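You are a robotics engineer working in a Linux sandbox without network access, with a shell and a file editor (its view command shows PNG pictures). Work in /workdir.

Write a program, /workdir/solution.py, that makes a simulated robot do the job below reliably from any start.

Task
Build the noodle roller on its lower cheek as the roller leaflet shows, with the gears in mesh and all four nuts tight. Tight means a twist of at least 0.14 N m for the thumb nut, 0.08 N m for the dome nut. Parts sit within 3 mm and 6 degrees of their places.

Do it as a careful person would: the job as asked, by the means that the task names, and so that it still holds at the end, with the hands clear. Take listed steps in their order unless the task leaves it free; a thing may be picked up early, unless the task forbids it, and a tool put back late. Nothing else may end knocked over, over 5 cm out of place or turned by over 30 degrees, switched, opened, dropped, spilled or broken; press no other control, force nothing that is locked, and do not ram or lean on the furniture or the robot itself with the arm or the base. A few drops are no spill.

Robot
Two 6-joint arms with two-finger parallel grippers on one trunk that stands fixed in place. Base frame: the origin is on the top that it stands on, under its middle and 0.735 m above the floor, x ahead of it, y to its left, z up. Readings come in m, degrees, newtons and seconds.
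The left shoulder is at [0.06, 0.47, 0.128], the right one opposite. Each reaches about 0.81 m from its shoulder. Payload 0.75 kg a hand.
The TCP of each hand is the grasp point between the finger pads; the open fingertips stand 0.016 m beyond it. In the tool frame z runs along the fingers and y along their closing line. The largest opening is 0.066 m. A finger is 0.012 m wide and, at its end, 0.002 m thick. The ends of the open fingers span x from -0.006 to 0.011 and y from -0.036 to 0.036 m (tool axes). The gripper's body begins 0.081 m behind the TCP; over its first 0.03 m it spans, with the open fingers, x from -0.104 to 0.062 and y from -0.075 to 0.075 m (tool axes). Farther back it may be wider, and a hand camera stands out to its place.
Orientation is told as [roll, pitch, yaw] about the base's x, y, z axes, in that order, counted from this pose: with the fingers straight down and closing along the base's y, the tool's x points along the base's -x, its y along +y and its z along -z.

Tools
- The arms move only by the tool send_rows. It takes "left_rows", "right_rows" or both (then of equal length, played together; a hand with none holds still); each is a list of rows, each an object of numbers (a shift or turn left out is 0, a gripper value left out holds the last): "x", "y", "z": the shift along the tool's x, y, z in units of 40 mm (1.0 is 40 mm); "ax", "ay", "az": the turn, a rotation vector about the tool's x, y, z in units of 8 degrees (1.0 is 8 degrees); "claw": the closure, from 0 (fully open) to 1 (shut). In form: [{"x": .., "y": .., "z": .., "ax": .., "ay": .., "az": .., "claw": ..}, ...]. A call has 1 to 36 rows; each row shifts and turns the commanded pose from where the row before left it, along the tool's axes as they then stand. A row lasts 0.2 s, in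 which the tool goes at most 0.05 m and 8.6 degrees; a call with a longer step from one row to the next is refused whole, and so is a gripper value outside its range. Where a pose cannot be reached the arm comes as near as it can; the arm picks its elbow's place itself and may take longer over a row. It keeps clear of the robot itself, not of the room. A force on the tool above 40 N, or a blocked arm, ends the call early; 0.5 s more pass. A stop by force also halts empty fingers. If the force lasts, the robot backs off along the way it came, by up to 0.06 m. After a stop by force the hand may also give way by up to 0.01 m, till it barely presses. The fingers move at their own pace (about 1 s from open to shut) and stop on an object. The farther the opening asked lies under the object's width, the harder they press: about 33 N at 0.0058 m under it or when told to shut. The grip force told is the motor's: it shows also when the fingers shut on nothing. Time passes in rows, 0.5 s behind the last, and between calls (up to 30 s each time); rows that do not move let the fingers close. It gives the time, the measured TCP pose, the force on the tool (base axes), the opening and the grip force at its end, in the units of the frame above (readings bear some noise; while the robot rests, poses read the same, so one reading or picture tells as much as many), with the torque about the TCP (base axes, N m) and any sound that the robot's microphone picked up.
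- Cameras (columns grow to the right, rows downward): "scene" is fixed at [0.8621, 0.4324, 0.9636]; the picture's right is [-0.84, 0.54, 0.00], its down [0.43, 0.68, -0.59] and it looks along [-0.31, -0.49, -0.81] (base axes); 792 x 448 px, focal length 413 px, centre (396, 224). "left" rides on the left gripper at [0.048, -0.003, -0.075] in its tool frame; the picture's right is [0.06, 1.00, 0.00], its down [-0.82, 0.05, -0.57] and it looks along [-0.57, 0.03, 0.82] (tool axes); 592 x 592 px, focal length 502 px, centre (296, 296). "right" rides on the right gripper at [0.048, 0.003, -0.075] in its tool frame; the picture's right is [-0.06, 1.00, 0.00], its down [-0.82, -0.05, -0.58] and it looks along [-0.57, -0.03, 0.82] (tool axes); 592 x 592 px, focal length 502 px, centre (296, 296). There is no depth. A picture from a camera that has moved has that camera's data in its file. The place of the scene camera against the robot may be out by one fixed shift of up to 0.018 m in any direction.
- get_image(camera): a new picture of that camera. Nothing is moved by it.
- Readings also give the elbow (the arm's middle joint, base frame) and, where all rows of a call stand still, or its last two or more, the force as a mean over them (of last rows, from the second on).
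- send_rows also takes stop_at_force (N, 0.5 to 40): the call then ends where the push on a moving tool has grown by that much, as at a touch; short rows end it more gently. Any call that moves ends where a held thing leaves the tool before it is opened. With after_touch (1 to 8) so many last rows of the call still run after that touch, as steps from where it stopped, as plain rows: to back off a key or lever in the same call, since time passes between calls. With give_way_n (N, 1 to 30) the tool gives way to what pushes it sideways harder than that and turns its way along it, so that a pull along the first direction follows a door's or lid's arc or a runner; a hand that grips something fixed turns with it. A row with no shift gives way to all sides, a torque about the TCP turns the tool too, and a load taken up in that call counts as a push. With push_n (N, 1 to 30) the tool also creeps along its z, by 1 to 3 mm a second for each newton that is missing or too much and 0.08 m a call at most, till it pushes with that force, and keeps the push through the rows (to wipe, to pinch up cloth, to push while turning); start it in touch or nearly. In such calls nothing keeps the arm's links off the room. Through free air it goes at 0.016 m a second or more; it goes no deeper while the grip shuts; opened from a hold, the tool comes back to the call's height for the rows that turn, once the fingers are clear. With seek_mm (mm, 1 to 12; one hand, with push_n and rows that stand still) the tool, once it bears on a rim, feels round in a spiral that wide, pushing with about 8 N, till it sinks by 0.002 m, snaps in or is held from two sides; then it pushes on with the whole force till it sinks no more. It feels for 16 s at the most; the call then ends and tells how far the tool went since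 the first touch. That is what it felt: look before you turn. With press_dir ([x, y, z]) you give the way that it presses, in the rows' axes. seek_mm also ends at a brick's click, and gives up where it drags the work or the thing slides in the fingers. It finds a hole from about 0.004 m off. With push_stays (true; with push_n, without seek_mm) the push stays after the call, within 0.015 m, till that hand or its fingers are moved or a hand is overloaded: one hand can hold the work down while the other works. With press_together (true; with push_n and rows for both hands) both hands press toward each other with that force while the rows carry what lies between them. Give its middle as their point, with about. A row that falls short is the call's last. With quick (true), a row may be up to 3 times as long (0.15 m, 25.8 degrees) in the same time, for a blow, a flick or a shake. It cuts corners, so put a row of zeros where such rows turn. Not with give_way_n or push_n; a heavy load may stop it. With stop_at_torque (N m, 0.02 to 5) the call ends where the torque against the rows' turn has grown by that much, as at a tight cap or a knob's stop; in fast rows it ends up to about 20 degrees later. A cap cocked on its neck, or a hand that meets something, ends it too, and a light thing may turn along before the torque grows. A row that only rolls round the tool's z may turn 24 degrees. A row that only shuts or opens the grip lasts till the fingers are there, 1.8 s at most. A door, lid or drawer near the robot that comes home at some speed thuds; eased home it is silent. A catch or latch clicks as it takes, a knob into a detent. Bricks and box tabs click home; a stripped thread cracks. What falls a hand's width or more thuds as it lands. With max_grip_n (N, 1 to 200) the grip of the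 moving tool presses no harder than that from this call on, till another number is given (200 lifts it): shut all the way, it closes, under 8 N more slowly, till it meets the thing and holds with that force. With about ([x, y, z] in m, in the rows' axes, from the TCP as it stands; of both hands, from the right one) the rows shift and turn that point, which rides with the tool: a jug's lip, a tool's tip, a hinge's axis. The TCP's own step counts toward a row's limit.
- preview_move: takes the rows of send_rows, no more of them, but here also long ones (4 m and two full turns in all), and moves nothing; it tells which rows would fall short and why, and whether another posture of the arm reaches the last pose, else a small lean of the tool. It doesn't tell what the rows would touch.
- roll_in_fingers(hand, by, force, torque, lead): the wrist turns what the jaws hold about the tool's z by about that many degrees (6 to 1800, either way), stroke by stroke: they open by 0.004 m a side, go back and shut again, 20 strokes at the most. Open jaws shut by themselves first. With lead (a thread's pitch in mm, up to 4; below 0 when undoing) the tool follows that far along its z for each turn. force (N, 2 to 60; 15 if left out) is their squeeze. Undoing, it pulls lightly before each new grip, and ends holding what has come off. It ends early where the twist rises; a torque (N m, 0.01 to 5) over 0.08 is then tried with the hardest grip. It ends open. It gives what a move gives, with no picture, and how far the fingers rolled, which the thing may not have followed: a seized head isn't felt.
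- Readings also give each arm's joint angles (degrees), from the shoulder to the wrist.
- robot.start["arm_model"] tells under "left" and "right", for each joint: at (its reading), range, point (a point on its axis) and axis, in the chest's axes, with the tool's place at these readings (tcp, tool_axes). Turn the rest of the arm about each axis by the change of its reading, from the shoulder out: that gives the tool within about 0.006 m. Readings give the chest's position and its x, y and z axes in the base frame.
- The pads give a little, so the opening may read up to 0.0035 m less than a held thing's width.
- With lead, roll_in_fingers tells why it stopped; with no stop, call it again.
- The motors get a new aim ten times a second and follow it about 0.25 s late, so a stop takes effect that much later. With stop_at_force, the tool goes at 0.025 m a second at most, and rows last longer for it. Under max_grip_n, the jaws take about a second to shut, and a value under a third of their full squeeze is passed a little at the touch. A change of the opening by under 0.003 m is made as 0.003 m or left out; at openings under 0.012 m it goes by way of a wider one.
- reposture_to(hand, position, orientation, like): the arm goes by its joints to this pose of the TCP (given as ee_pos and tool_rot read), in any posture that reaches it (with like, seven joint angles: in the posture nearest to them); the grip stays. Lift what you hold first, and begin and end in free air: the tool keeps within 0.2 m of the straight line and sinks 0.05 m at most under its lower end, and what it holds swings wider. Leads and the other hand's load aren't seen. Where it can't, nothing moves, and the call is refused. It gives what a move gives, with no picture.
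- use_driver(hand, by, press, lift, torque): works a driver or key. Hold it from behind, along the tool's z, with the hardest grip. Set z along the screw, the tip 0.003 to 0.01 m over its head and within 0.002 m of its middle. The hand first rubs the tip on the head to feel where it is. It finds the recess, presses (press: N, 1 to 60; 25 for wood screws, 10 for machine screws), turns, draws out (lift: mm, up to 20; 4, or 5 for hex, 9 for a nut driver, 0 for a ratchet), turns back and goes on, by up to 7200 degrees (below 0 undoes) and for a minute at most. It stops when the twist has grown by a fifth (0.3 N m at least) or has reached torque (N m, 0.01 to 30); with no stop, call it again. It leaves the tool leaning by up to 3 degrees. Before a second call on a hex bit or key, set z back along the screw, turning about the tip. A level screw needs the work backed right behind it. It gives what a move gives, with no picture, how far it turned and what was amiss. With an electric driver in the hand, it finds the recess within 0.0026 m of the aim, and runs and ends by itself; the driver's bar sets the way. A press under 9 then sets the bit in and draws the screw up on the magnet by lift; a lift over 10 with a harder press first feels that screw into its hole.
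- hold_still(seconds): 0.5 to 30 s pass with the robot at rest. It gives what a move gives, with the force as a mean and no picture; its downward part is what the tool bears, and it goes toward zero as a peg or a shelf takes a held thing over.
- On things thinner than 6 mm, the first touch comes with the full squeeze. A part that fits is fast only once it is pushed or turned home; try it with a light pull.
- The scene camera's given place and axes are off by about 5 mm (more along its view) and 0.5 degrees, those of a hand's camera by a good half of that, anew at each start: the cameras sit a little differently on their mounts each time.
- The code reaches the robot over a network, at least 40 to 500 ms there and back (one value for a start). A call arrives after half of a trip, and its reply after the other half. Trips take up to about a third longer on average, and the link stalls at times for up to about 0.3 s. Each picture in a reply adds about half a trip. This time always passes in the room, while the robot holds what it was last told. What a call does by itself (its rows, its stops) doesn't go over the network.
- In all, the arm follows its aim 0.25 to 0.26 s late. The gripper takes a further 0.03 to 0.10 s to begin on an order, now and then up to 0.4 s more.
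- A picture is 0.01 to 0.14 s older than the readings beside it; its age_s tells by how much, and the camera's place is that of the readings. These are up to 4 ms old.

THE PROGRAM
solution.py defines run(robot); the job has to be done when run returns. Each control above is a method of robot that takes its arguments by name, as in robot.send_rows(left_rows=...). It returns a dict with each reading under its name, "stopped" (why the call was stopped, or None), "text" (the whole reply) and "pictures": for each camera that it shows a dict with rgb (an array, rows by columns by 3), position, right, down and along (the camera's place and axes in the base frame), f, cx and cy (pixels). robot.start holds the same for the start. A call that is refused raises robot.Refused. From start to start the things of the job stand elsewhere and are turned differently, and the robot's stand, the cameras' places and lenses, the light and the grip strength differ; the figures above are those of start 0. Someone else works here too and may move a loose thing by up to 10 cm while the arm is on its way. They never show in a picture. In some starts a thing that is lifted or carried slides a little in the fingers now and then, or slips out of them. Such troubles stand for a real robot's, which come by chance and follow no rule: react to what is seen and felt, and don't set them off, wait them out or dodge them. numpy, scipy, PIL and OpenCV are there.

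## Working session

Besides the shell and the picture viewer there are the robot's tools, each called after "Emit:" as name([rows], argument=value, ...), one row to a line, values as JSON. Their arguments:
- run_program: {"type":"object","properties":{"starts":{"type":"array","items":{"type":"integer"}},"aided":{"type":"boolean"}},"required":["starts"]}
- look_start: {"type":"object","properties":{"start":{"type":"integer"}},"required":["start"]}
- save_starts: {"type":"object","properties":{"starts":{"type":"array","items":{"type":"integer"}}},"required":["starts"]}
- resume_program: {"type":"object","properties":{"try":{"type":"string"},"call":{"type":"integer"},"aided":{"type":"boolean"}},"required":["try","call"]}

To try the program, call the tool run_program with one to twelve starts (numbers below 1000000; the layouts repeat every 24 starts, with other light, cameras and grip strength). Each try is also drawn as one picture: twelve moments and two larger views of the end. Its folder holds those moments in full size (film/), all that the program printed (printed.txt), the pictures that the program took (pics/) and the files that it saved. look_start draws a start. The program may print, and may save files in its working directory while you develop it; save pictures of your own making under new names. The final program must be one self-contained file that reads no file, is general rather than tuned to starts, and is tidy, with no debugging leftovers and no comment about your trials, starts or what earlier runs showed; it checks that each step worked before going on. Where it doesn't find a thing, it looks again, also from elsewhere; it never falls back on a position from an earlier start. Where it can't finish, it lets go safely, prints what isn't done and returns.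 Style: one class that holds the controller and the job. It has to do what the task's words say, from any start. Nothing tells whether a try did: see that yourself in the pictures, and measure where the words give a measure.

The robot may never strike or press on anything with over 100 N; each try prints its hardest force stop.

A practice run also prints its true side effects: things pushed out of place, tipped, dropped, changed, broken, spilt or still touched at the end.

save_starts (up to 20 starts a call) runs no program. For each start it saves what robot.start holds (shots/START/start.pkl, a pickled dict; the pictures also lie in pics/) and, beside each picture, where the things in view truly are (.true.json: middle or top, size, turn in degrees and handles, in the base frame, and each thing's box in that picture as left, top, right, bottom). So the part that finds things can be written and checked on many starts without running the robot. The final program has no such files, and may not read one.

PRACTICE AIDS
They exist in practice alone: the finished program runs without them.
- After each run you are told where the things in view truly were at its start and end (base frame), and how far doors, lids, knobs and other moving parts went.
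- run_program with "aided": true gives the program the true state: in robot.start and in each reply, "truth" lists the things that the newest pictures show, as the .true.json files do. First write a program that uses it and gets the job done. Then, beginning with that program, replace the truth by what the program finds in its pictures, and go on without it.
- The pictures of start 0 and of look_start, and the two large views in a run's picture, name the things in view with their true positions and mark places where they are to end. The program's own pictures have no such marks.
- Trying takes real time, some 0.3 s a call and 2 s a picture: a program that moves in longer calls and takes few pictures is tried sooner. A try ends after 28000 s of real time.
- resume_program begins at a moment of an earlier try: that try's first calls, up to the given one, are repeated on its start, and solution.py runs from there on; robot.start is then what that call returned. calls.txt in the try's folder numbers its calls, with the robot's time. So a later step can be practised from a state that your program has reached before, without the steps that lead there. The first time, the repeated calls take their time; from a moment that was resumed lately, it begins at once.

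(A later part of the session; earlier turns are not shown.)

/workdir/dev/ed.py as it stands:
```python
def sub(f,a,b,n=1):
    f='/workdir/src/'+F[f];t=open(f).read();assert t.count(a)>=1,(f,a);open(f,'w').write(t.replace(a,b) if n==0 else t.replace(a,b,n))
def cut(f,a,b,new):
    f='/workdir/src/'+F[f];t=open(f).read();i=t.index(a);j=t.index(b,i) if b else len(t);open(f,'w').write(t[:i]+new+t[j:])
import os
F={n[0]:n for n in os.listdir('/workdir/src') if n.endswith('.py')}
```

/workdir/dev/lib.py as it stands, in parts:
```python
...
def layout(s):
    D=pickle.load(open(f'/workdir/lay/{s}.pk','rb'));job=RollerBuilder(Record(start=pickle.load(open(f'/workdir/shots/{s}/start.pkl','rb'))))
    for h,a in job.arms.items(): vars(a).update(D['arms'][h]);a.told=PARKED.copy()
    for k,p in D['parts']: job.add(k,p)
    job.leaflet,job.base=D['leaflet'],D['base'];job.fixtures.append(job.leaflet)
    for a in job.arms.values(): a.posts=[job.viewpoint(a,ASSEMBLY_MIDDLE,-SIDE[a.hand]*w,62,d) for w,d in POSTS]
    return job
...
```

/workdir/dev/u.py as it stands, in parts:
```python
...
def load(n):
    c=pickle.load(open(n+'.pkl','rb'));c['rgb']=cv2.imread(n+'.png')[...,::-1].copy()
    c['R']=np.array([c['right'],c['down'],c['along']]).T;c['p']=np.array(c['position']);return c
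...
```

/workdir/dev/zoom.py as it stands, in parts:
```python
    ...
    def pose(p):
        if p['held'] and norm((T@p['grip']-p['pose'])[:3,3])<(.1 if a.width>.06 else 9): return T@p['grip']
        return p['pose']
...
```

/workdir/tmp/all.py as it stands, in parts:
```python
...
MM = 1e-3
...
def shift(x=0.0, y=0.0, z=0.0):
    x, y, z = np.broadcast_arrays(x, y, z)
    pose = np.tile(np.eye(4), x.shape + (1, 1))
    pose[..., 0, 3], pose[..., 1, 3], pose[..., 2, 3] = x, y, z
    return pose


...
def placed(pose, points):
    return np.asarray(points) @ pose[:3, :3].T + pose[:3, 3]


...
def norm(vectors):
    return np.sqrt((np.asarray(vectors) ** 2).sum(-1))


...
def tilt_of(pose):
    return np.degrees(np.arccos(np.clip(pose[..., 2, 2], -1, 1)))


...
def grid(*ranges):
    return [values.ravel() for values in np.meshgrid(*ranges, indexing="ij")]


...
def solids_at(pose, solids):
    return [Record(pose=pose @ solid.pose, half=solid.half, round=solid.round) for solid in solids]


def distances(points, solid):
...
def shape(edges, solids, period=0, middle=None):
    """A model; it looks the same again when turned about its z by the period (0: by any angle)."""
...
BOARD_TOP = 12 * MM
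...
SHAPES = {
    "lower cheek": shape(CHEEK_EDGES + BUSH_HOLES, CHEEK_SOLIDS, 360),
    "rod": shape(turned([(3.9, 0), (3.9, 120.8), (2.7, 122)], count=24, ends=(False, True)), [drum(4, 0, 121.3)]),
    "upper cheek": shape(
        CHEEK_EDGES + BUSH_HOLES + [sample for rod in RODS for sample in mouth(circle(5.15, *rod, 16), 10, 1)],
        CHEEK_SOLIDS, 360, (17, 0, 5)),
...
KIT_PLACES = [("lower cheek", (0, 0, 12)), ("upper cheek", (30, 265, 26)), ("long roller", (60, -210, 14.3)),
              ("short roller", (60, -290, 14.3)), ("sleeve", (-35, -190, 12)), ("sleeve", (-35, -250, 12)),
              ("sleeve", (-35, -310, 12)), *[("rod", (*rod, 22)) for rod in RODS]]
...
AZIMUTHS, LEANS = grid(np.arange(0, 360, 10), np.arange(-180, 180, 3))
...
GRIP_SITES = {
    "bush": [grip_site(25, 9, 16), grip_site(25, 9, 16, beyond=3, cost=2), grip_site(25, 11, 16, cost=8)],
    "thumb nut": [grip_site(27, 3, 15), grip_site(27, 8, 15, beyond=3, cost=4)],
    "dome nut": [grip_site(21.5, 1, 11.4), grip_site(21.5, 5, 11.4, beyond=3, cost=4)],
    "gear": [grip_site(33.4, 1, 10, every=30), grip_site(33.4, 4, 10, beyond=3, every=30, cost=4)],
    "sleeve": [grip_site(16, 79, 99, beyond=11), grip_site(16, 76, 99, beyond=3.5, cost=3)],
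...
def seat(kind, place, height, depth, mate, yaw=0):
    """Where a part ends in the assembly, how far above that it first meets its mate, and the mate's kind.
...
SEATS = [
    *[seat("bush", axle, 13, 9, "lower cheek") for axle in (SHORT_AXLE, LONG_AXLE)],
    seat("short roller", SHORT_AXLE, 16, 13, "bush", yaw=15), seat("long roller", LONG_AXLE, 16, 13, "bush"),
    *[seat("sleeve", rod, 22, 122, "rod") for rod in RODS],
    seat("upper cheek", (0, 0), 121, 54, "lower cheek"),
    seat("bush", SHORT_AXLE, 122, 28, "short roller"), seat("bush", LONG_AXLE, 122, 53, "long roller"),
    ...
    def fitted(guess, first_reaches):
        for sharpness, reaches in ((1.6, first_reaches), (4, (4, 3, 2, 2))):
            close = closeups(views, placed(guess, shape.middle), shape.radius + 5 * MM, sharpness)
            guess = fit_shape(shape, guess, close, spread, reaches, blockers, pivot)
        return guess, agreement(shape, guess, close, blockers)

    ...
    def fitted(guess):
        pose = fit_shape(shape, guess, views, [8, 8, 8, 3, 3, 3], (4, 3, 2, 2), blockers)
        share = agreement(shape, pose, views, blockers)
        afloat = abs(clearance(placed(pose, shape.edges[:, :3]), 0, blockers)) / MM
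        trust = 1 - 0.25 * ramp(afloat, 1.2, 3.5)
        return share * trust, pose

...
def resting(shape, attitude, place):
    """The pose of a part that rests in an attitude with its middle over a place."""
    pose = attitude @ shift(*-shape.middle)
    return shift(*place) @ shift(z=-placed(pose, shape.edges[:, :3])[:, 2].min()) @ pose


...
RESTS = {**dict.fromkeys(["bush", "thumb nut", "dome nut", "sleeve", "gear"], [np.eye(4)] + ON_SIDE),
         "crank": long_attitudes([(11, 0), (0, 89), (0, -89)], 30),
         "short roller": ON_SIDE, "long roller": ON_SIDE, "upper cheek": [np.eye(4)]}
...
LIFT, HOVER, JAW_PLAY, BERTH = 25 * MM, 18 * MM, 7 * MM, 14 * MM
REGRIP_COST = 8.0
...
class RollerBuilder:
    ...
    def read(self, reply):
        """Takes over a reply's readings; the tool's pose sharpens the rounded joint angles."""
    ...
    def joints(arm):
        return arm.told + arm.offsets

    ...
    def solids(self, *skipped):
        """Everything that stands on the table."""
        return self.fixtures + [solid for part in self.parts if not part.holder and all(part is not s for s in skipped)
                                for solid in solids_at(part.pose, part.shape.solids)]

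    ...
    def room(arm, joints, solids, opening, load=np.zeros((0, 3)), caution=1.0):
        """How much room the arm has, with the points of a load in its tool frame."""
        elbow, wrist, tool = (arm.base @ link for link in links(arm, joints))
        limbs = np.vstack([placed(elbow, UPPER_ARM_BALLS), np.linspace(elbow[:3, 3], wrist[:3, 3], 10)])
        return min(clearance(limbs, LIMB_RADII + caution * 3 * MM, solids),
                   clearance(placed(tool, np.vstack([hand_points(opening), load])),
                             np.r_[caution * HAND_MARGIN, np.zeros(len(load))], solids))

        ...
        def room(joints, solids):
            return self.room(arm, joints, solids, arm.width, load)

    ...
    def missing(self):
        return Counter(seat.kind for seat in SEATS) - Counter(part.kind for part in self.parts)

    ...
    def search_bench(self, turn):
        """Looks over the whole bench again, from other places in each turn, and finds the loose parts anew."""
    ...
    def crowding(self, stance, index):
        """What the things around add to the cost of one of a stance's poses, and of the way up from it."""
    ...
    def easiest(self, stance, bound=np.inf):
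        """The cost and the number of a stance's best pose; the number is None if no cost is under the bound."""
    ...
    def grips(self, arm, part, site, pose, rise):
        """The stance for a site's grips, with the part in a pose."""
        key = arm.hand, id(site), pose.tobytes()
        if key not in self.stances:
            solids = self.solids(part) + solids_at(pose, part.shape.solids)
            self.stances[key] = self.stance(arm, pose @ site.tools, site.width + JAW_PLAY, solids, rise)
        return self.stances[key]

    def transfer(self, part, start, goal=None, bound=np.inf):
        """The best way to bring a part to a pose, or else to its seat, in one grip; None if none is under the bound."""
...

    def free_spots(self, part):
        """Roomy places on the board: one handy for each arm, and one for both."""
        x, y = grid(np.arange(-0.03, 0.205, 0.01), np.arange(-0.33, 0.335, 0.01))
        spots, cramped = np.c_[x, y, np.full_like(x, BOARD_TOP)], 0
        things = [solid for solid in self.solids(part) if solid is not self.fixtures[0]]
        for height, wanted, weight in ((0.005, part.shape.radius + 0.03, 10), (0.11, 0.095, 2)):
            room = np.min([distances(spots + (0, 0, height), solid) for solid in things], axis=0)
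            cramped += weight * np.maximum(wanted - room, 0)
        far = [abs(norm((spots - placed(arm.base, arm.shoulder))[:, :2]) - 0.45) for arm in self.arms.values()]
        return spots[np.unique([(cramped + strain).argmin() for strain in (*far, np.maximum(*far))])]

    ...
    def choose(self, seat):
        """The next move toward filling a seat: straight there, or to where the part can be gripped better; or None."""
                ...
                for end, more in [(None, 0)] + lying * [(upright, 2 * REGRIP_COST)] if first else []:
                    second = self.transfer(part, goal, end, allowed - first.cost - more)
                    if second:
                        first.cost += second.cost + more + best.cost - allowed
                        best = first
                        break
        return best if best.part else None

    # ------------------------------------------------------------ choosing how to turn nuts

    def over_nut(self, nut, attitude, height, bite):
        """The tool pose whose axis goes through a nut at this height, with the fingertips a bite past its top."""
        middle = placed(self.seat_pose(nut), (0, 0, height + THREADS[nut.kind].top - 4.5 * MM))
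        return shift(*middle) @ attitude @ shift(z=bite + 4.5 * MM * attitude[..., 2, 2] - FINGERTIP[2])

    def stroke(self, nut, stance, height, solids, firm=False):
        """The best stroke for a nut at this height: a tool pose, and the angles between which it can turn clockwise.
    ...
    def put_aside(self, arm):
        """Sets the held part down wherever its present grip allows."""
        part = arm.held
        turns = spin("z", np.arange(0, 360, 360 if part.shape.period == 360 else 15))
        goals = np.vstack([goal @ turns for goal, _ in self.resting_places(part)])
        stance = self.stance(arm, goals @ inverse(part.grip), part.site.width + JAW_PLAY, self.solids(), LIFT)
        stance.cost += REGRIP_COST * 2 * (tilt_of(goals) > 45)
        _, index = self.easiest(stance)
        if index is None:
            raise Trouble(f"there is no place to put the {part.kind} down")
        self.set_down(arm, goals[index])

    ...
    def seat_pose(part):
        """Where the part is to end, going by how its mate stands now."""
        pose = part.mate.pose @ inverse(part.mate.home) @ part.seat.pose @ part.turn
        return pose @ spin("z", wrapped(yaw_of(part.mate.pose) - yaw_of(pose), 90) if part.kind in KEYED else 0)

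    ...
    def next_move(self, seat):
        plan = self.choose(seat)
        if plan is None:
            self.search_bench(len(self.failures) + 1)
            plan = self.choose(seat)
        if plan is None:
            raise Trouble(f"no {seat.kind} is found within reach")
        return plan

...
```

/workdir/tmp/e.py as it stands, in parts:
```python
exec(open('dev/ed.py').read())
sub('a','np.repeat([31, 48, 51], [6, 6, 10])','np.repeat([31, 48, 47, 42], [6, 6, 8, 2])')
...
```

```bash
cd /workdir && cat src/e_finding.py; cat dev/lib.py
```

```text
    # ------------------------------------------------------------ finding parts

    def missing(self):
        return Counter(seat.kind for seat in SEATS) - Counter(part.kind for part in self.parts)

    def forget(self, part):
        self.parts = [other for other in self.parts if other is not part]

    def detect(self, views):
        """Adds the missing kinds of parts that the views show."""
        for view in views:
            colour = mat_colour(view, self.solids())
            view.mat = view.arm.mat = view.arm.mat if colour is None else colour
        peaks = tint_peaks(views, self.solids())
        for material, kinds in MATERIALS.items():
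            for _, place in sorted(peaks[material][:9], key=lambda peak: distances(peak[1], self.leaflet) < 0.025):
                wanted = [kind for kind in kinds if kind in self.missing()]
                if wanted and clearance(place[None], 0, self.solids()[1:]) > 5 * MM:
                    inland = (np.abs(place - BOARD.pose[:3, 3]) < BOARD.half - 0.02)[:2].all()
                    self.recognise(wanted, views, place, 7 * MM, np.linspace(BOARD_TOP, 0, 1 if inland else 6))

    def recognise(self, kinds, views, place, doubt, grounds):
        """Adds the one of these kinds that fits near a place, if any does; the usual attitudes are tried first."""
        best, solids = (0.0, None, None), self.solids()
        for stage, kind in product((0, 1), kinds):
            if best[0] < 0.67:
                shape, reach = SHAPES[kind], 0.35 * SHAPES[kind].radius + doubt
                fits = [search(shape, ATTITUDES[kind][stage], views, place, reach, solids, grounds)]
                if kind in TALL and stage == 0:
                    fits.append(search_standing(shape, views, place, reach, solids, grounds[0]))
                for pose, share in fits:
                    if share > best[0] and clearance(placed(pose, [shape.middle]), 0, solids) > MM:
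                        best = share, kind, at_rest(shape, pose)
        LOG('detect', best[1], round(best[0], 2), place * 1e3)
        if best[0] > 0.59:
            self.add(*best[1:])

    def confirm(self, part, views):
        """Fits a loose part anew where it was last, and forgets it if it is not there."""
        seen, share = self.refit(part, part.pose, views, [5, 5, 5, 3, 3, 3])
        LOG('confirm', part.kind, DIFF(shift(*part.pose[:3, 3]), seen, part.pose), '%.2f' % share)
        part.pose = at_rest(part.shape, seen)
        if share < part.least_share + 0.08:
            self.forget(part)

    def look_round(self, place, radius):
        """Pictures of a place from above and from both sides, by the nearer hand."""
        arm = min(self.arms.values(), key=lambda arm: norm(place - placed(arm.base, arm.shoulder)))
        self.park(self.other(arm))
        views = [self.look(arm, place, swing, slant, 0.24 + radius, lowest=0.07 + 1.8 * radius)
                 for swing, slant in ((0, 5), (55, 38), (-55, 38))]
        return [view for view in views if view]

    def refind(self, part):
        """Looks for a loose part at and round the place where it was last."""
        place = placed(part.pose, part.shape.middle) * (1, 1, 0)
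        views = self.look_round(place + (0, 0, 0.025), part.shape.radius)
        self.confirm(part, views)
        if views and part.kind in self.missing():
            self.detect(views)
        for height in self.ledges(place):
            if part.kind in self.missing():
                spot = place + (0, 0, height + 0.01)
                sights = views if height < 0.06 else self.look_round(spot, part.shape.radius)
                self.recognise([part.kind], sights, spot, 0.04 - 0.2 * part.shape.radius, np.array([height]))

    def ledges(self, place):
        """The heights of the flat tops round a place."""
        tops = [(solid.pose[2, 3] + solid.half[2], solid) for solid in self.solids()
                if not solid.round and solid.half[:2].min() > 0.012 and tilt_of(solid.pose) < 6]
        return sorted({round(top, 3) for top, solid in tops if distances(place + (0, 0, top), solid) < 0.035})

    def search_bench(self, turn):
        """Looks over the whole bench again, from other places in each turn, and finds the loose parts anew."""
        views = []
        for arm in self.arms.values():
            self.park(self.other(arm))
            side = -SIDE[arm.hand]
            for x, y, swing, slant in SURVEY:
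                target = np.array([x + 45 * np.cos(2 * turn), side * y + 45 * np.sin(2 * turn), 15]) * MM
                views.append(self.look(arm, target, (-1) ** turn * side * swing, slant + 6, 0.36, lowest=0.21))
        views = [view for view in views if view]
        for part in self.parts:
            if part.home is None:
                middle = placed(part.pose, part.shape.middle)
                self.confirm(part, varied([view for view in views if in_sight(view, middle[None])[0]], middle, 5))
        self.detect(views)
import glob,pickle,json,sys,time,os
_t=''.join(open(_f).read() for _f in sorted(glob.glob('/workdir/src/*.py')));open('/workdir/tmp/all.py','w').write(_t);exec(compile(_t,'/workdir/tmp/all.py','exec'))
np.set_printoptions(linewidth=200,suppress=True,precision=2)
def dots(im,px,col=(255,0,0),sc=1,o=(0,0),r=10):
    for u in px: cv2.circle(im,tuple((((u-o+.5)*sc-.5)*16).astype(int).tolist()),r,col,-1,16,4)
def mont(ims,cols,out='/workdir/tmp/a.jpg'):
    H=max(i.shape[0] for i in ims);W=max(i.shape[1] for i in ims);g=np.zeros((-(-len(ims)//cols)*H,cols*W,3),np.uint8)
    for k,i in enumerate(ims): g[k//cols*H:k//cols*H+i.shape[0],k%cols*W:k%cols*W+i.shape[1]]=i
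    cv2.imwrite(out,g)
def label(im,t,y=12): cv2.putText(im,t,(2,y),0,.4,(0,0,0),3);cv2.putText(im,t,(2,y),0,.4,(0,255,255),1);return im
def truth(s):
    th=json.load(open(f'/workdir/shots/{s%24}/pics/000_scene.true.json'))['things'];T={t['name']:t for t in th}
    uc=np.array(T['upper cheek']['centre']);d=uc-T['short roller']['centre'];B=spin('z',heading(d)-heading(np.array([-3.5,555])));o=uc-placed(B,[.061,.2645,0])
    return shift(o[0],o[1])@B,th
def loadview(n):
    n=n.rsplit('.',1)[0] if n.endswith(('.pk','.jpg')) else n
    v=Record(**pickle.load(open(n+'.pk','rb')));v.rgb=cv2.imread(n+'.jpg')[...,::-1].copy();v.free=cv2.imdecode(v.free,0);v.name=n;v.movers=[];v.blockers=getattr(v,"blockers",[]);return v
def calls(run):
    f=open(run+'/calls.pk','rb');L=[]
    while True:
        try: L.append(pickle.load(f))
        except Exception: return L
def bgr(v): return v.rgb[...,::-1].copy()
def overlay(v,items,im=None,col=(255,0,0),sc=1,o=(0,0),r=9):
    im=bgr(v) if im is None else im
    for e,p in items: dots(im,outline_in(v,SHAPES[e].edges if isinstance(e,str) else e,p).pixels,col,sc,o,r)
    return im
def LOG(*a,quiet=None):
    if a: print(*a)
def DIFF(pivot, a, b): return untwist(inverse(pivot) @ a @ inverse(b) @ pivot) * np.repeat([57.3, 1e3], 3)
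def offline(run,relocate=True,upto=None):
    L=calls(run);st=dict(L[0][2]);s=int(run.rsplit('start',1)[1])
    V=[loadview(f) for f in sorted(glob.glob(run+'/v/*.pk'))[:upto]]
    st['pictures']={h:dict(right=[1,0,0],down=[0,1,0],along=[0,0,1],position=[0,0,0]) for h in HANDS}
    job=RollerBuilder(Record(start=st));job.base=V[0].base;job.fixtures+=V[0].fixtures;job.truth=st.get('truth');job.leaflet=V[0].fixtures[0]
    for k,p in KIT_PLACES: job.add(k,shift(*np.array(p)*MM))
    for v in V:
        a=job.arms[v.arm.hand];v.saved=v.arm
        for k in('offsets','base','mount','first_mount'):
            if hasattr(v.arm,k): setattr(a,k,getattr(v.arm,k))
        v.arm=a
    job.views=V
    for v in V: v.pose=v.arm.base@forward(v.arm,v.told+v.arm.offsets)@v.arm.mount
    if relocate:
        if '/009_' in run or '/010_' in run:
            S=pickle.load(open(f'/workdir/shots/{s}/start.pkl','rb'));j0=RollerBuilder(Record(start=S))
            for h,a in job.arms.items():
                ms=np.array([locate_mount(v,j0.arms[h].mount) for v in V[:28] if v.arm is a]);a.first_mount=np.median(ms,0);a.mdev=norm(ms[:,:3,3]-a.first_mount[:3,3])*1e3
            for v in V: job.sight(v,1.5)
            for a in job.arms.values(): job.calibrate(a)
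        for v in V: job.sight(v,.5)
        for a in job.arms.values(): job.calibrate(a);a.misfit=norm(job.misfit[:-12].reshape(-1,6))
    return job

def cached(run):
    f=run+'/cache.pk'
    if not os.path.exists(f):
        job=offline(run);pickle.dump(({h:{k:getattr(a,k) for k in('offsets','base','mount','first_mount')} for h,a in job.arms.items()},[v.pose for v in job.views]),open(f,'wb'));return job
    job=offline(run,False);A,P=pickle.load(open(f,'rb'))
    for h in A: vars(job.arms[h]).update(A[h])
    for v,p in zip(job.views,P): v.pose=p
    return job
def trueK(job,th=None):
    T=[t for t in job.truth if t['name'] in('upper cheek','short roller','long roller')];P=np.array([t['centre'][:2] for t in T])
    Q=np.array([{'u':(61,265),'s':(60,-290),'l':(60,-210)}[t['name'][0]] for t in T])*MM
    p,q=(P-P.mean(0))@[1,1j],(Q-Q.mean(0))@[1,1j]
    return shift(*Q.mean(0))@spin('z',np.angle((q*p.conj()).sum(),deg=True))@shift(*-P.mean(0))
def crop(v,p,r,size=220,items=(),gamma=1):
    c=project(v,p);R=r*v.focal/norm(p-v.pose[:3,3]);sc=size/2/R;o=c-R
    im=cv2.warpAffine(bgr(v),np.array([[sc,0,(.5-o[0])*sc-.5],[0,sc,(.5-o[1])*sc-.5]]),(size,size),flags=cv2.INTER_CUBIC)
    im=(255*(im/255)**gamma).astype(np.uint8)
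    return overlay(v,items,im,(0,0,255),sc,o,6)
def leads(r):
    "per call: (hand, told before, told after, cmd, previous row cmd)"
    L=calls(r);job=offline(r,False,1);X=[]
    for name,k,o in L[1:]:
        if name=='get_image': continue
        b={h:a.told for h,a in job.arms.items()};job.read(o)
        for h,a in job.arms.items():
            if name=='reposture_to' and k['hand']==h: a.aim=frame(Rotation.from_euler('xyz',k['orientation'],degrees=True).as_matrix()*(-1,1,-1),k['position']);a.ok=1
            for w in k.get(h+'_rows',[]): p=a.aim;a.aim=a.aim@twist(np.r_[np.radians([8*w.get(n,0) for n in('ax','ay','az')]),[.04*w.get(n,0) for n in 'xyz']])
            if 'x' in k.get(h+'_rows',[{}])[0] and hasattr(a,'ok'): X.append(Record(h=h,q0=b[h],q=a.told,c=backward(a,a.aim),c0=backward(a,p),n=len(k[h+'_rows']),g=jacobian(a,a.told,(0,0,-.1))[5],a=a))
    return X
def state(path):
    class U(pickle.Unpickler):
        def persistent_load(s, i): return SHAPES[i[1]] if i[0] == 'shape' else GRIP_SITES[i[1]][i[2]] if i[0] == 'site' else cv2.imdecode(np.frombuffer(i[1], np.uint8), -1)
    if 'state' not in path: path=max(glob.glob(f'/workdir/runs/{path}/state_*.pk'),key=lambda f:int(f[:-3].rsplit('_',1)[1]))[14:-3]
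    job = RollerBuilder.__new__(RollerBuilder); vars(job).update(U(open('/workdir/runs/' + path + '.pk', 'rb')).load());return job
def layout(s):
    D=pickle.load(open(f'/workdir/lay/{s}.pk','rb'));job=RollerBuilder(Record(start=pickle.load(open(f'/workdir/shots/{s}/start.pkl','rb'))))
    for h,a in job.arms.items(): vars(a).update(D['arms'][h]);a.told=PARKED.copy()
    for k,p in D['parts']: job.add(k,p)
    job.leaflet,job.base=D['leaflet'],D['base'];job.fixtures.append(job.leaflet)
    for a in job.arms.values(): a.posts=[job.viewpoint(a,ASSEMBLY_MIDDLE,-SIDE[a.hand]*w,62,d) for w,d in POSTS]
    return job
def aims(run,n):
    "commanded poses (base frame) of each row of call n"
    L=calls('/workdir/runs/'+run);A={}
    for i,(name,k,o) in enumerate(L[:n+1]):
        if name=='reposture_to': A[k['hand']]=frame(Rotation.from_euler('xyz',k['orientation'],degrees=True).as_matrix()*(-1,1,-1),k['position'])
        for h in A:
            out=[]
            for w in k.get(h+'_rows',[]): A[h]=A[h]@twist(np.r_[np.radians([8*w.get(c,0) for c in('ax','ay','az')]),[.04*w.get(c,0) for c in 'xyz']]);out.append(A[h])
            if i==n and out: return np.array(out)
def surveyed(run):
    "first checkpoint with its survey views"
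    f=min(glob.glob(f'/workdir/runs/{run}/state_*.pk'),key=lambda f:int(f[:-3].rsplit('_',1)[1]));job=state(f[14:-3]);n=int(f[:-3].rsplit('_',1)[1])
    job.views=[loadview(f) for f in sorted(glob.glob(f'/workdir/runs/{run}/v/*.pk')) if int(f[-7:-3])<=n]
    for v in job.views: a=v.arm=job.arms[v.arm.hand];v.pose=a.base@forward(a,v.told+a.offsets)@a.mount
    return job
def at(run,n):
    "job from the last checkpoint before call n, with the arms at call n"
    S=sorted(int(f[:-3].rsplit('_',1)[1]) for f in glob.glob(f'/workdir/runs/{run}/state_*'));job=state(f'{run}/state_{max(s for s in S if s<=n)}')
    job.L=calls('/workdir/runs/'+run);job.read(next(c[2] for c in job.L[n::-1] if c[0]!='get_image'));return job
```

```bash
cd /workdir && cat > tmp/pl.py <<'E'
# planning only: whole job with teleporting parts
exec(open('/workdir/dev/lib.py').read())
def plan_all(job,verbose=False):
    out=[]
    for st in SEATS:
        job.failures=[];steps=[]
        for k in range(6):
            t=time.time();plan=job.choose(st) or (hasattr(job,'choose_widely') and job.choose_widely(st))
            if not plan: steps.append('NONE');out.append((st,steps));return out
            p=plan.part
            if plan.goal is not None:
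                p.pose=plan.goal@plan.turn;steps.append('%s(%d,%d,t%d)c%d'%(plan.arm.hand[0],*p.pose[:2,3]*1e3,tilt_of(p.pose),plan.cost));continue
            p.turn=plan.turn;p.pose=p.home=job.seat_pose(p);steps.append('%sc%d'%(plan.arm.hand[0],plan.cost));break
        out.append((st,steps))
    return out
if __name__=='__main__':
  for s in map(int,sys.argv[1:]):
    job=layout(s);t=time.time()
    o=plan_all(job);print(s,dict(job.missing()),'%.0fs'%(time.time()-t),' | '.join(st.kind[:2]+' '+' '.join(x) for st,x in o),flush=True)
E
OMP_NUM_THREADS=1 python3 tmp/pl.py 8 1 | cut -c1-900; ls lay; cat tmp/s1.txt tmp/s2.txt | cut -c1-100 | grep -v '^ '
```

```text
8 {} 34s bu rc3 | bu rc17 | sh rc5 | lo rc7 | sl rc8 | sl rc9 | sl rc4 | up lc11 | bu rc3 | bu rc6 | th lc3 | th lc1 | th lc6 | ge rc4 | ge NONE
1 {} 47s bu rc7 | bu NONE
0.pk
1.pk
10.pk
11.pk
12.pk
13.pk
14.pk
15.pk
16.pk
17.pk
18.pk
19.pk
2.pk
20.pk
21.pk
22.pk
23.pk
3.pk
4.pk
5.pk
6.pk
7.pk
8.pk
9.pk
1 ('bush', "Trouble('search')", ['<module>:30', 'fill:2250', 'next_move:2235', 'sb:16']) calls 17 si
2 [True, True] calls 692 sim 1705s cpu 82s
3 [True, True] calls 537 sim 1281s cpu 116s
4 [True, True] calls 511 sim 1236s cpu 66s
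5 [True, True] calls 501 sim 1156s cpu 83s
6 [True, True] calls 576 sim 1377s cpu 124s
7 [True, True] calls 496 sim 1179s cpu 84s
8 ('gear', "Trouble('search')", ['<module>:30', 'fill:2250', 'next_move:2235', 'sb:16']) calls 403 s
9 [True, True] calls 479 sim 1123s cpu 76s
12 [True, True] calls 682 sim 1675s cpu 98s
16 [True, True] calls 557 sim 1311s cpu 76s
17 ('bush', 'AttributeError("\'types.SimpleNamespace\' object has no attribute \'rgb\'")', ['<module
18 [True, True] calls 585 sim 1385s cpu 112s
19 [True, True] calls 517 sim 1202s cpu 108s
20 [True, True] calls 486 sim 1123s cpu 62s
21 [True, True] calls 541 sim 1285s cpu 138s
22 [True, True] calls 546 sim 1287s cpu 82s
```

```bash
cd /workdir && cat > tmp/pl2.py <<'E'
exec(open('/workdir/tmp/pl.py').read().split("if __name__")[0])
s=int(sys.argv[1]);job=layout(s);o=plan_all(job);st=o[-1][0]
print(st.kind,st.pose[:3,3]*1e3,[(a.hand,placed(a.base,a.shoulder)*1e3,a.offsets) for a in job.arms.values()])
parts=[p for p in job.parts if p.kind==st.kind and p.home is None]
for p in parts:
    print('part',p.pose[:3,3]*1e3,tilt_of(p.pose))
    for i,site in enumerate(GRIP_SITES[p.kind]):
        for a in job.arms.values():
            def best(pose,rise):
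                g=job.grips(a,p,site,pose,rise);ok=[k for k in np.flatnonzero(np.isfinite(g.cost+site.cost)) if job.crowding(g,k)<np.inf]
                return len(np.flatnonzero(np.isfinite(g.cost+site.cost))),len(ok),sorted(set(LEANS[ok].tolist()))
            print(' site',i,a.hand,'take',best(p.pose,LIFT),'seat',best(job.seat_pose(p),st.depth+HOVER))
    print(job.free_spots(p)*1e3)
E
OMP_NUM_THREADS=1 python3 tmp/pl2.py 8 | cut -c1-600
```

```text
gear [  0.   14.6 139. ] [('left', array([-386.14,  452.67,  127.18]), array([ 0.6 , -0.01, -0.17, -0.62,  0.6 , -3.96])), ('right', array([-387.3 , -490.86,  126.57]), array([-1.72, -0.1 , -0.6 ,  4.41, -0.57, -0.42]))]
part [204.85 -18.8   12.  ] 0.0
 site 0 left take (9, 0, []) seat (217, 75, [-78, -75, -72, -69, -66, -63, -60, -57, -54, -51, -48, -45, -42, -39, -36, -33, -30, -27, -24, -21, -18, 21, 24, 27, 30, 33, 36, 39, 42, 45, 48, 51, 54, 57, 60, 63, 66, 69, 72, 75, 78])
 site 0 right take (3, 0, []) seat (132, 40, [-66, -63, -60, -57, -54, -51, -48, -45, -42, -39, -36, -33, -30, 33, 36, 39, 42, 45, 48, 51, 54, 57, 60, 63, 66, 69, 72, 75])
 site 1 left take (9, 0, []) seat (215, 80, [-81, -78, -75, -72, -69, -66, -63, -60, -57, -54, -51, -48, -45, -42, -39, -36, -33, -30, -27, -24, -21, -18, 21, 24, 27, 30, 33, 36, 39, 42, 45, 48, 51, 54, 57, 60, 63, 66, 69, 72, 75, 78, 81])
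 site 1 right take (3, 0, []) seat (132, 43, [-69, -66, -63, -60, -57, -54, -51, -48, -45, -42, -39, -36, -33, -30, 33, 36, 39, 42, 45, 48, 51, 54, 57, 60, 63, 66, 69, 72, 75])
[[   0. -280.   12.]
 [  20.  260.   12.]
 [ 180.  -20.   12.]]
```

```bash
cd /workdir && cat > tmp/pl3.py <<'E'
exec(open('/workdir/tmp/pl.py').read().split("if __name__")[0])
s=int(sys.argv[1]);job=layout(s);o=plan_all(job);st=o[-1][0]
pickle.dump([(p.kind,p.pose,p.home) for p in job.parts],open('/workdir/tmp/pl8.pk','wb'))
p,=[p for p in job.parts if p.kind==st.kind and p.home is None]
site=GRIP_SITES['gear'][0]
for a in job.arms.values():
    g=job.grips(a,p,site,p.pose,LIFT)
    for k in np.flatnonzero(np.isfinite(g.cost)):
        r=[(job.room(a,g.joints[k],[so],g.opening,caution=.5)*1e3,so) for so in g.solids];r.sort(key=lambda x:x[0])
        print(a.hand,AZIMUTHS[k],LEANS[k],g.joints[k].round(),['%.1f %s'%(x,(so.pose[:3,3]*1e3).round()) for x,so in r[:2]])
E
OMP_NUM_THREADS=1 python3 tmp/pl3.py 8 | cut -c1-200 | head -50; grep -n "def joint_margin" -A12 src/a_geometry.py; grep -n "LIMB_RADII\|UPPER_ARM_BALLS\|HAND_MARGIN" src/a_geometry.py
```

```text
left 50 -66 [ 33.  64.  44.  73.  26. -83.] ['-12.7 [-203.   85.  132.]', '-7.3 [85.  0.  6.]']
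left 50 -63 [ 33.  64.  42.  62.  27. -72.] ['-13.7 [-203.   85.  132.]', '-2.6 [85.  0.  6.]']
left 50 -60 [ 33.  65.  38.  51.  30. -61.] ['-15.2 [-203.   85.  132.]', '0.6 [129.  60.  18.]']
left 50 -57 [ 33.  67.  33.  42.  34. -52.] ['-17.4 [-203.   85.  132.]', '0.7 [129.  60.  18.]']
left 60 -60 [ 36.  61.  46.  42.  18. -47.] ['-21.1 [-203.   85.  132.]', '-7.2 [129.  60.  18.]']
left 60 -57 [ 36.  63.  42.  31.  22. -36.] ['-22.3 [-203.   85.  132.]', '-4.4 [129.  60.  30.]']
left 60 -54 [ 36.  64.  37.  24.  28. -29.] ['-23.9 [-203.   85.  132.]', '-6.7 [129.  60.  30.]']
left 60 -51 [ 36.  67.  30.  18.  35. -24.] ['-26.3 [-203.   85.  132.]', '-1.8 [129.  60.  30.]']
left 70 -57 [39. 61. 44.  2. 17. -2.] ['-29.3 [-203.   85.  132.]', '-5.6 [ 81.   0. 126.]']
left 70 -54 [39. 63. 40.  1. 24. -1.] ['-29.9 [-203.   85.  132.]', '-6.8 [129.  60.  30.]']
left 70 -51 [39. 65. 33.  1. 31. -1.] ['-31.2 [-203.   85.  132.]', '-2.5 [ 81.   0. 126.]']
left 80 -60 [ 42.  61.  46. -40.  17.  45.] ['-36.3 [-203.   85.  132.]', '-28.9 [  0.   0. 126.]']
left 80 -57 [ 42.  62.  42. -29.  22.  34.] ['-36.4 [-203.   85.  132.]', '-21.7 [  0.   0. 126.]']
left 80 -54 [ 42.  64.  37. -22.  27.  27.] ['-37.0 [-203.   85.  132.]', '-17.0 [  0.  64. 140.]']
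left 80 -51 [ 42.  67.  30. -17.  34.  22.] ['-38.4 [-203.   85.  132.]', '-14.8 [  0.  64. 140.]']
left 90 -66 [ 46.  64.  45. -74.  25.  83.] ['-49.2 [ 0. 64. 83.]', '-45.6 [-203.   85.  132.]']
left 90 -63 [ 45.  64.  42. -62.  26.  72.] ['-45.8 [ 0. 64. 83.]', '-45.3 [-203.   85.  132.]']
left 90 -60 [ 45.  65.  39. -51.  29.  61.] ['-46.0 [  0.  64. 140.]', '-45.3 [-203.   85.  132.]']
left 90 -57 [ 45.  66.  34. -42.  32.  52.] ['-45.8 [-203.   85.  132.]', '-41.1 [  0.  64. 140.]']
left 240 51 [ 36.  65.  34.  20.  32. 155.] ['-24.7 [-203.   85.  132.]', '-7.4 [85.  0.  6.]']
left 260 51 [  42.   65.   35.  -18.   31. -156.] ['-37.4 [-203.   85.  132.]', '-15.2 [  0.  64. 140.]']
right 130 -66 [ 44.  63.  46. -74.  22.  82.] ['-26.1 [  0.   0. 126.]', '-24.2 [  0.   0. 126.]']
right 130 -63 [ 43.  63.  43. -61.  24.  70.] ['-28.3 [  0.   0. 126.]', '-26.5 [  0.   0. 126.]']
right 130 -60 [ 43.  64.  40. -49.  26.  58.] ['-27.0 [  0.   0. 126.]', '-21.8 [  0.   0. 126.]']
right 130 -57 [ 43.  66.  35. -40.  30.  49.] ['-22.2 [  0.   0. 126.]', '-16.8 [  0.   0. 126.]']
right 140 -57 [ 40.  62.  42. -24.  21.  28.] ['2.2 [85.  0.  6.]', '4.7 [205. -19.  17.]']
right 140 -54 [ 40.  64.  37. -18.  27.  22.] ['2.2 [85.  0.  6.]', '4.7 [205. -19.  17.]']
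right 140 -51 [ 40.  67.  30. -14.  34.  17.] ['2.2 [85.  0.  6.]', '4.7 [205. -19.  17.]']
right 150 -57 [ 37.  62.  43.   9.  18. -10.] ['2.2 [85.  0.  6.]', '4.7 [205. -19.  17.]']
right 150 -54 [37. 63. 38.  6. 25. -7.] ['2.2 [85.  0.  6.]', '4.7 [205. -19.  17.]']
right 150 -51 [37. 66. 32.  5. 32. -6.] ['2.2 [85.  0.  6.]', '4.7 [205. -19.  17.]']
right 160 -63 [ 34.  62.  47.  59.  17. -65.] ['-2.6 [85.  0.  6.]', '4.7 [205. -19.  17.]']
right 160 -60 [ 34.  62.  44.  44.  20. -51.] ['2.2 [85.  0.  6.]', '4.7 [205. -19.  17.]']
right 160 -57 [ 34.  64.  40.  34.  25. -40.] ['2.2 [85.  0.  6.]', '4.7 [205. -19.  17.]']
right 160 -54 [ 34.  65.  34.  26.  30. -33.] ['2.2 [85.  0.  6.]', '4.7 [205. -19.  17.]']
right 170 -66 [ 31.  66.  41.  71.  29. -81.] ['-7.3 [85.  0.  6.]', '3.2 [  60. -250.   20.]']
right 170 -63 [ 31.  66.  38.  60.  30. -71.] ['-2.6 [85.  0.  6.]', '4.7 [205. -19.  17.]']
right 320 51 [  40.   65.   35.  -15.   31. -161.] ['-7.4 [85.  0.  6.]', '1.3 [  60. -250.   20.]']
right 340 51 [ 34.  66.  31.  22.  34. 151.] ['-7.4 [85.  0.  6.]', '1.3 [  60. -250.   20.]']
162:def joint_margin(joints):
163-    """How far the joints are from their limits, and the wrist from passing over the shoulder."""
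164-    return np.minimum(np.minimum(joints - JOINT_LOW, JOINT_HIGH - joints).min(-1), 3 * (joints @ (0, 1, 0.5, 0, 0, 0) - 5))
165-
166-
167-def box_points(low, high, spacing=11):
168-    """Points over the faces of a box; all in mm."""
169-    ranges = [np.linspace(a, b, 2 + int((b - a) / spacing)) for a, b in zip(low, high)]
170-    points = np.stack(grid(*ranges), 1)
171-    return points[((points == low) | (points == high)).any(1)]
172-
173-
174-def finger_points():
194:HAND_MARGIN = np.r_[np.tile(np.clip(0.05 * (FINGERTIP[2] - FINGER[:, 2]), 0, 3 * MM), 2), [4 * MM] * len(HAND_BODY)]
195:UPPER_ARM_BALLS = placed(shift(z=-UPPER_ARM) @ spin("y", -ELBOW_CROOK), MM * np.array(
197:LIMB_RADII = np.repeat([31, 48, 47, 42], [6, 6, 8, 2]) * MM
```

```bash
cd /workdir && cat > tmp/pl3.py <<'E'
exec(open('/workdir/dev/lib.py').read())
job=layout(8)
for p,(k,a,b) in zip(job.parts,pickle.load(open('/workdir/tmp/pl8.pk','rb'))): p.pose,p.home=a,b
p,=[p for p in job.parts if p.kind=='gear' and p.home is None]
site=GRIP_SITES['gear'][0];a=job.arms['right']
g=job.grips(a,p,site,p.pose,LIFT)
for k in np.flatnonzero(np.isfinite(g.cost+site.cost)):
  for J in np.linspace(g.joints[k],g.raised[k],3):
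    for c in (1,3.5):
        r=[(job.room(a,J,[so],g.opening,caution=c)*1e3,so) for so in g.solids];r.sort(key=lambda x:x[0])
        print(a.hand,AZIMUTHS[k],LEANS[k],c,J.round(),['%.1f %s'%(x,(so.pose[:3,3]*1e3).round()) for x,so in r[:3]])
E
OMP_NUM_THREADS=1 python3 tmp/pl3.py 8 | cut -c1-200 | head -50; sed -n 150,215p src/a_geometry.py
```

```text
right 150 -57 1 [ 37.  62.  43.   9.  18. -10.] ['2.2 [85.  0.  6.]', '4.6 [205. -19.  17.]', '5.6 [205. -19.  17.]']
right 150 -57 3.5 [ 37.  62.  43.   9.  18. -10.] ['-2.3 [85.  0.  6.]', '3.8 [205. -19.  17.]', '4.4 [205. -19.  17.]']
right 150 -57 1 [37. 61. 43.  8. 20. -9.] ['6.8 [205. -19.  17.]', '7.8 [ 81.   0. 126.]', '8.9 [205. -19.  17.]']
right 150 -57 3.5 [37. 61. 43.  8. 20. -9.] ['-2.2 [ 81.   0. 126.]', '5.2 [ 50.   0. 126.]', '6.8 [205. -19.  17.]']
right 150 -57 1 [37. 60. 43.  7. 21. -9.] ['1.5 [ 81.   0. 126.]', '9.6 [ 50.   0. 126.]', '15.0 [85.  0.  6.]']
right 150 -57 3.5 [37. 60. 43.  7. 21. -9.] ['-8.5 [ 81.   0. 126.]', '-0.4 [ 50.   0. 126.]', '13.4 [ 58.   0. 140.]']
right 150 -54 1 [37. 63. 38.  6. 25. -7.] ['2.2 [85.  0.  6.]', '4.6 [205. -19.  17.]', '5.6 [205. -19.  17.]']
right 150 -54 3.5 [37. 63. 38.  6. 25. -7.] ['2.2 [85.  0.  6.]', '3.8 [205. -19.  17.]', '4.4 [205. -19.  17.]']
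right 150 -54 1 [37. 62. 38.  6. 26. -7.] ['6.8 [205. -19.  17.]', '7.1 [ 81.   0. 126.]', '9.1 [205. -19.  17.]']
right 150 -54 3.5 [37. 62. 38.  6. 26. -7.] ['-2.9 [ 81.   0. 126.]', '6.2 [ 50.   0. 126.]', '6.8 [205. -19.  17.]']
right 150 -54 1 [37. 61. 37.  5. 28. -7.] ['1.7 [ 81.   0. 126.]', '9.8 [ 50.   0. 126.]', '15.0 [85.  0.  6.]']
right 150 -54 3.5 [37. 61. 37.  5. 28. -7.] ['-8.3 [ 81.   0. 126.]', '-0.2 [ 50.   0. 126.]', '13.6 [58.  0. 72.]']
right 150 -51 1 [37. 66. 32.  5. 32. -6.] ['2.2 [85.  0.  6.]', '4.6 [205. -19.  17.]', '5.7 [205. -19.  17.]']
right 150 -51 3.5 [37. 66. 32.  5. 32. -6.] ['2.2 [85.  0.  6.]', '3.8 [205. -19.  17.]', '4.4 [205. -19.  17.]']
right 150 -51 1 [37. 65. 31.  4. 33. -6.] ['6.8 [205. -19.  17.]', '8.0 [ 81.   0. 126.]', '9.3 [205. -19.  17.]']
right 150 -51 3.5 [37. 65. 31.  4. 33. -6.] ['-2.0 [ 81.   0. 126.]', '6.5 [ 50.   0. 126.]', '6.8 [205. -19.  17.]']
right 150 -51 1 [37. 64. 30.  4. 35. -5.] ['1.2 [ 81.   0. 126.]', '10.0 [ 50.   0. 126.]', '15.0 [85.  0.  6.]']
right 150 -51 3.5 [37. 64. 30.  4. 35. -5.] ['-8.8 [ 81.   0. 126.]', '0.0 [ 50.   0. 126.]', '13.6 [58.  0. 83.]']
    side = SIDE[arm.hand]
    wrist = pose[..., :3, 3] - HAND_LENGTH * pose[..., :3, 2] - arm.shoulder
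    bend = np.arccos(np.clip((norm(wrist) ** 2 - UPPER_ARM ** 2 - FOREARM ** 2) / (2 * UPPER_ARM * FOREARM), -1, 1))
    lift = np.arctan2(norm(wrist[..., :2]), wrist[..., 2])
    lift = np.degrees(lift - np.arctan2(FOREARM * np.sin(bend), UPPER_ARM + FOREARM * np.cos(bend)))
    swing, bend = heading(wrist), np.degrees(bend)
    rest = np.swapaxes(spin("z", swing) @ spin("y", lift + bend), -1, -2) @ pose
    roll = np.degrees(np.arctan2(rest[..., 2, 1], -rest[..., 2, 0]))
    return np.stack([side * swing, lift - ELBOW_CROOK, bend + ELBOW_CROOK, side * heading(rest[..., :3, 2]),
                     tilt_of(rest), side * roll], -1)


def joint_margin(joints):
    """How far the joints are from their limits, and the wrist from passing over the shoulder."""
    return np.minimum(np.minimum(joints - JOINT_LOW, JOINT_HIGH - joints).min(-1), 3 * (joints @ (0, 1, 0.5, 0, 0, 0) - 5))


def box_points(low, high, spacing=11):
    """Points over the faces of a box; all in mm."""
    ranges = [np.linspace(a, b, 2 + int((b - a) / spacing)) for a, b in zip(low, high)]
    points = np.stack(grid(*ranges), 1)
    return points[((points == low) | (points == high)).any(1)]


def finger_points():
    """Points over the finger on the +y side of shut jaws, in mm from its tip."""
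    points = []
    for back in (0, 3, 6, 10, 15, 21, 28, 37, 48, 59, 69, 80):
        half = 5 + 0.22 * back + 0.0014 * back ** 2 if back < 75 else 20
        for x in np.linspace(-half, half, 3 + int(half / 7)):
            points += [(x, y, -back) for y in (0, min(1 + 0.44 * back, 23))]
    return np.array(points)


FINGER = FINGERTIP + finger_points() * MM
HAND_BODY = np.vstack([
    box_points((-16, -75, -101), (19, 75, -76), 9),
    box_points((19, -35, -106), (35, 35, -95)),
    box_points((-26, -30, -215), (26, 30, -101), 15),
    box_points((-68, -17, -135), (-26, 17, -108), 14),
    placed(shift(-85, 0, -105) @ spin("y", 25), box_points((-20, -27, -13), (20, 27, 13))),
    placed(shift(52.5, 0, -84) @ spin("y", -35), box_points((-8, -11, -8), (8, 11, 8))),
]) * MM
HAND_CORNERS = HAND_BODY[ConvexHull(HAND_BODY).vertices]
HAND_MARGIN = np.r_[np.tile(np.clip(0.05 * (FINGERTIP[2] - FINGER[:, 2]), 0, 3 * MM), 2), [4 * MM] * len(HAND_BODY)]
UPPER_ARM_BALLS = placed(shift(z=-UPPER_ARM) @ spin("y", -ELBOW_CROOK), MM * np.array(
    [(0, 0, z) for z in range(120, 240, 20)] + [(x, y, z) for x, z in ((0, 250), (0, 290), (50, 300)) for y in (-22, 22)]))
LIMB_RADII = np.repeat([31, 48, 47, 42], [6, 6, 8, 2]) * MM


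def hand_points(opening):
    finger = FINGER + (0, opening / 2, 0)
    return np.vstack([finger, finger * (1, -1, 1), HAND_BODY])


# ---------------------------------------------------------------- solids

def block(low, high):
    """A box between two corners given in mm."""
    low, high = np.array(low) * MM, np.array(high) * MM
    return Record(pose=shift(*(low + high) / 2), half=(high - low) / 2, round=False)


def drum(radius, bottom, top, x=0, y=0):
    """An upright cylinder given in mm."""
    return Record(pose=shift(x * MM, y * MM, (bottom + top) * MM / 2),
```

```bash
cd /workdir && cp -r src src_ctx9 && cat > tmp/e1.py <<'E'
exec(open('dev/ed.py').read())
cut('f','    def free_spots(self, part):','    # ------------------------------------------------------------ choosing how to turn nuts','''    def free_spots(self, part, rounds):
        """Roomy places on the board; each round adds one that is handy for each arm, and one for both."""
        x, y = grid(np.arange(-0.03, 0.215, 0.01), np.arange(-0.33, 0.335, 0.01))
        spots, cramped, chosen = np.c_[x, y, np.full_like(x, BOARD_TOP)], 0, []
        things = [solid for solid in self.solids(part) if solid is not self.fixtures[0]]
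        for height, wanted, weight in ((0.005, part.shape.radius + 0.03, 10), (0.11, 0.095, 2)):
            room = np.min([distances(spots + (0, 0, height), solid) for solid in things], axis=0)
            cramped += weight * np.maximum(wanted - room, 0)
        far = [abs(norm((spots - placed(arm.base, arm.shoulder))[:, :2]) - 0.45) for arm in self.arms.values()]
        for strain in (*far, np.maximum(*far)) * rounds:
            chosen.append(spots[(cramped + strain).argmin()])
            cramped += norm(spots - chosen[-1]) < 0.045
        return chosen

    def resting_places(self, part, rounds):
        """Poses in which the part can be set down, each with the upright pose at the same place."""
        own = [shift(*np.array(place) * MM) for kind, place in KIT_PLACES if kind == part.kind and kind != "sleeve"]
        places = [(pose, pose) for pose in own]
        for spot in self.free_spots(part, rounds):
            poses = [resting(part.shape, attitude, spot) for attitude in RESTS[part.kind]]
            places += [(pose, (own + poses)[0]) for pose in poses]
        return sorted(places, key=lambda place: tilt_of(place[0]) > 45)

    def choose(self, seat, rounds):
        """The next move toward filling a seat: straight there, or to where the part can be gripped better; or None."""
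        self.stances, best = {}, Record(cost=90.0, part=None)
        parts = [part for part in self.parts if part.kind == seat.kind and part.home is None]
        for part in parts:
            part.seat, part.turn = seat, np.eye(4)
            part.mate = min(self.fitted(seat.mate), key=lambda mate: norm((mate.home - seat.pose)[:3, 3]))
            best = self.transfer(part, part.pose, None, best.cost) or best
        for part in parts:
            for goal, upright in self.resting_places(part, rounds) if best.cost > REGRIP_COST + 5 else []:
                lying = int(tilt_of(goal) > 45)
                allowed = best.cost - REGRIP_COST * (1 + lying)
                first = self.transfer(part, part.pose, goal, allowed - 2)
                for end, more in [(None, 0)] + lying * [(upright, 2 * REGRIP_COST)] if first else []:
                    second = self.transfer(part, goal, end, allowed - first.cost - more)
                    if second:
                        first.cost += second.cost + more + best.cost - allowed
                        best = first
                        break
        return best if best.part else None

    def access(self, part, pose, more_solids):
        """The least cost of taking a part from this pose."""
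        site, cost = GRIP_SITES[part.kind][0], 90.0
        for arm in self.arms.values():
            stance = self.stance(arm, pose @ site.tools, site.width + JAW_PLAY, self.solids(part) + more_solids, LIFT)
            stance.cost += site.cost
            cost, _ = self.easiest(stance, cost)
        return cost

''')
sub('g','for goal, _ in self.resting_places(part)])','for goal, _ in self.resting_places(part, 4)])')
sub('i','''        plan = self.choose(seat)
        if plan is None:
            self.search_bench(len(self.failures) + 1)
            plan = self.choose(seat)''','''        plan = self.choose(seat, 1) or self.choose(seat, 5)
        if plan is None:
            self.search_bench(len(self.failures) + 1)
            plan = self.choose(seat, 1) or self.choose(seat, 5)''')
E
python3 tmp/e1.py; sed -i "s/plan=job.choose(st) or .*/plan=job.choose(st,1) or print('wide') or job.choose(st,5)/" tmp/pl.py; OMP_NUM_THREADS=1 python3 tmp/pl.py 1 | cut -c1-900
cat > tmp/ac.py <<'E'
exec(open('/workdir/dev/lib.py').read())
FIN=[solid for seat in SEATS[:-2] for solid in solids_at(seat.pose, SHAPES[seat.kind].solids)]
for s in range(24):
    job=layout(s);job.failures=[];t=time.time();o=[]
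    for p in job.parts:
        if p.home is None and p.kind in ('bush','thumb nut','gear','crank','dome nut'):
            a,b=job.access(p,p.pose,[]),job.access(p,p.pose,FIN)
            if b>a+.5 or a>20: o.append('%s %s t%d %.0f %.0f'%(p.kind,(p.pose[:2,3]*1e3).round(),tilt_of(p.pose),a,b))
    print(s,'%.0fs'%(time.time()-t),o,flush=True)
E
OMP_NUM_THREADS=1 python3 tmp/ac.py | cut -c1-300
```

```text
Still running in the background as job /tmp/bash_jobs.1000/d742800166ba (pid 10783).
```

```bash
cd /workdir && cat /tmp/bash_jobs.1000/d742800166ba/stdout; cat tmp/s1.txt tmp/s2.txt | cut -c1-100 | grep -v '^ '; ps aux | grep 'tmp/' | head -5 | cut -c1-200
```

```text
1 ('bush', "Trouble('search')", ['<module>:30', 'fill:2250', 'next_move:2235', 'sb:16']) calls 17 si
2 [True, True] calls 692 sim 1705s cpu 82s
3 [True, True] calls 537 sim 1281s cpu 116s
4 [True, True] calls 511 sim 1236s cpu 66s
5 [True, True] calls 501 sim 1156s cpu 83s
6 [True, True] calls 576 sim 1377s cpu 124s
7 [True, True] calls 496 sim 1179s cpu 84s
8 ('gear', "Trouble('search')", ['<module>:30', 'fill:2250', 'next_move:2235', 'sb:16']) calls 403 s
9 [True, True] calls 479 sim 1123s cpu 76s
10 [True, True] calls 461 sim 1075s cpu 88s
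11 [True, True] calls 495 sim 1175s cpu 137s
0 [True, True] calls 601 sim 1460s cpu 126s
12 [True, True] calls 682 sim 1675s cpu 98s
16 [True, True] calls 557 sim 1311s cpu 76s
17 ('bush', 'AttributeError("\'types.SimpleNamespace\' object has no attribute \'rgb\'")', ['<module
18 [True, True] calls 585 sim 1385s cpu 112s
19 [True, True] calls 517 sim 1202s cpu 108s
20 [True, True] calls 486 sim 1123s cpu 62s
21 [True, True] calls 541 sim 1285s cpu 138s
22 [True, True] calls 546 sim 1287s cpu 82s
23 [True, True] calls 521 sim 1234s cpu 121s
13 [True, True] calls 469 sim 1113s cpu 121s
14 [True, True] calls 609 sim 1463s cpu 161s
15 [True, True] calls 515 sim 1208s cpu 76s
agent    10813  0.0  0.0   4320  2664 ?        S    09:56   0:00 grep tmp/
```

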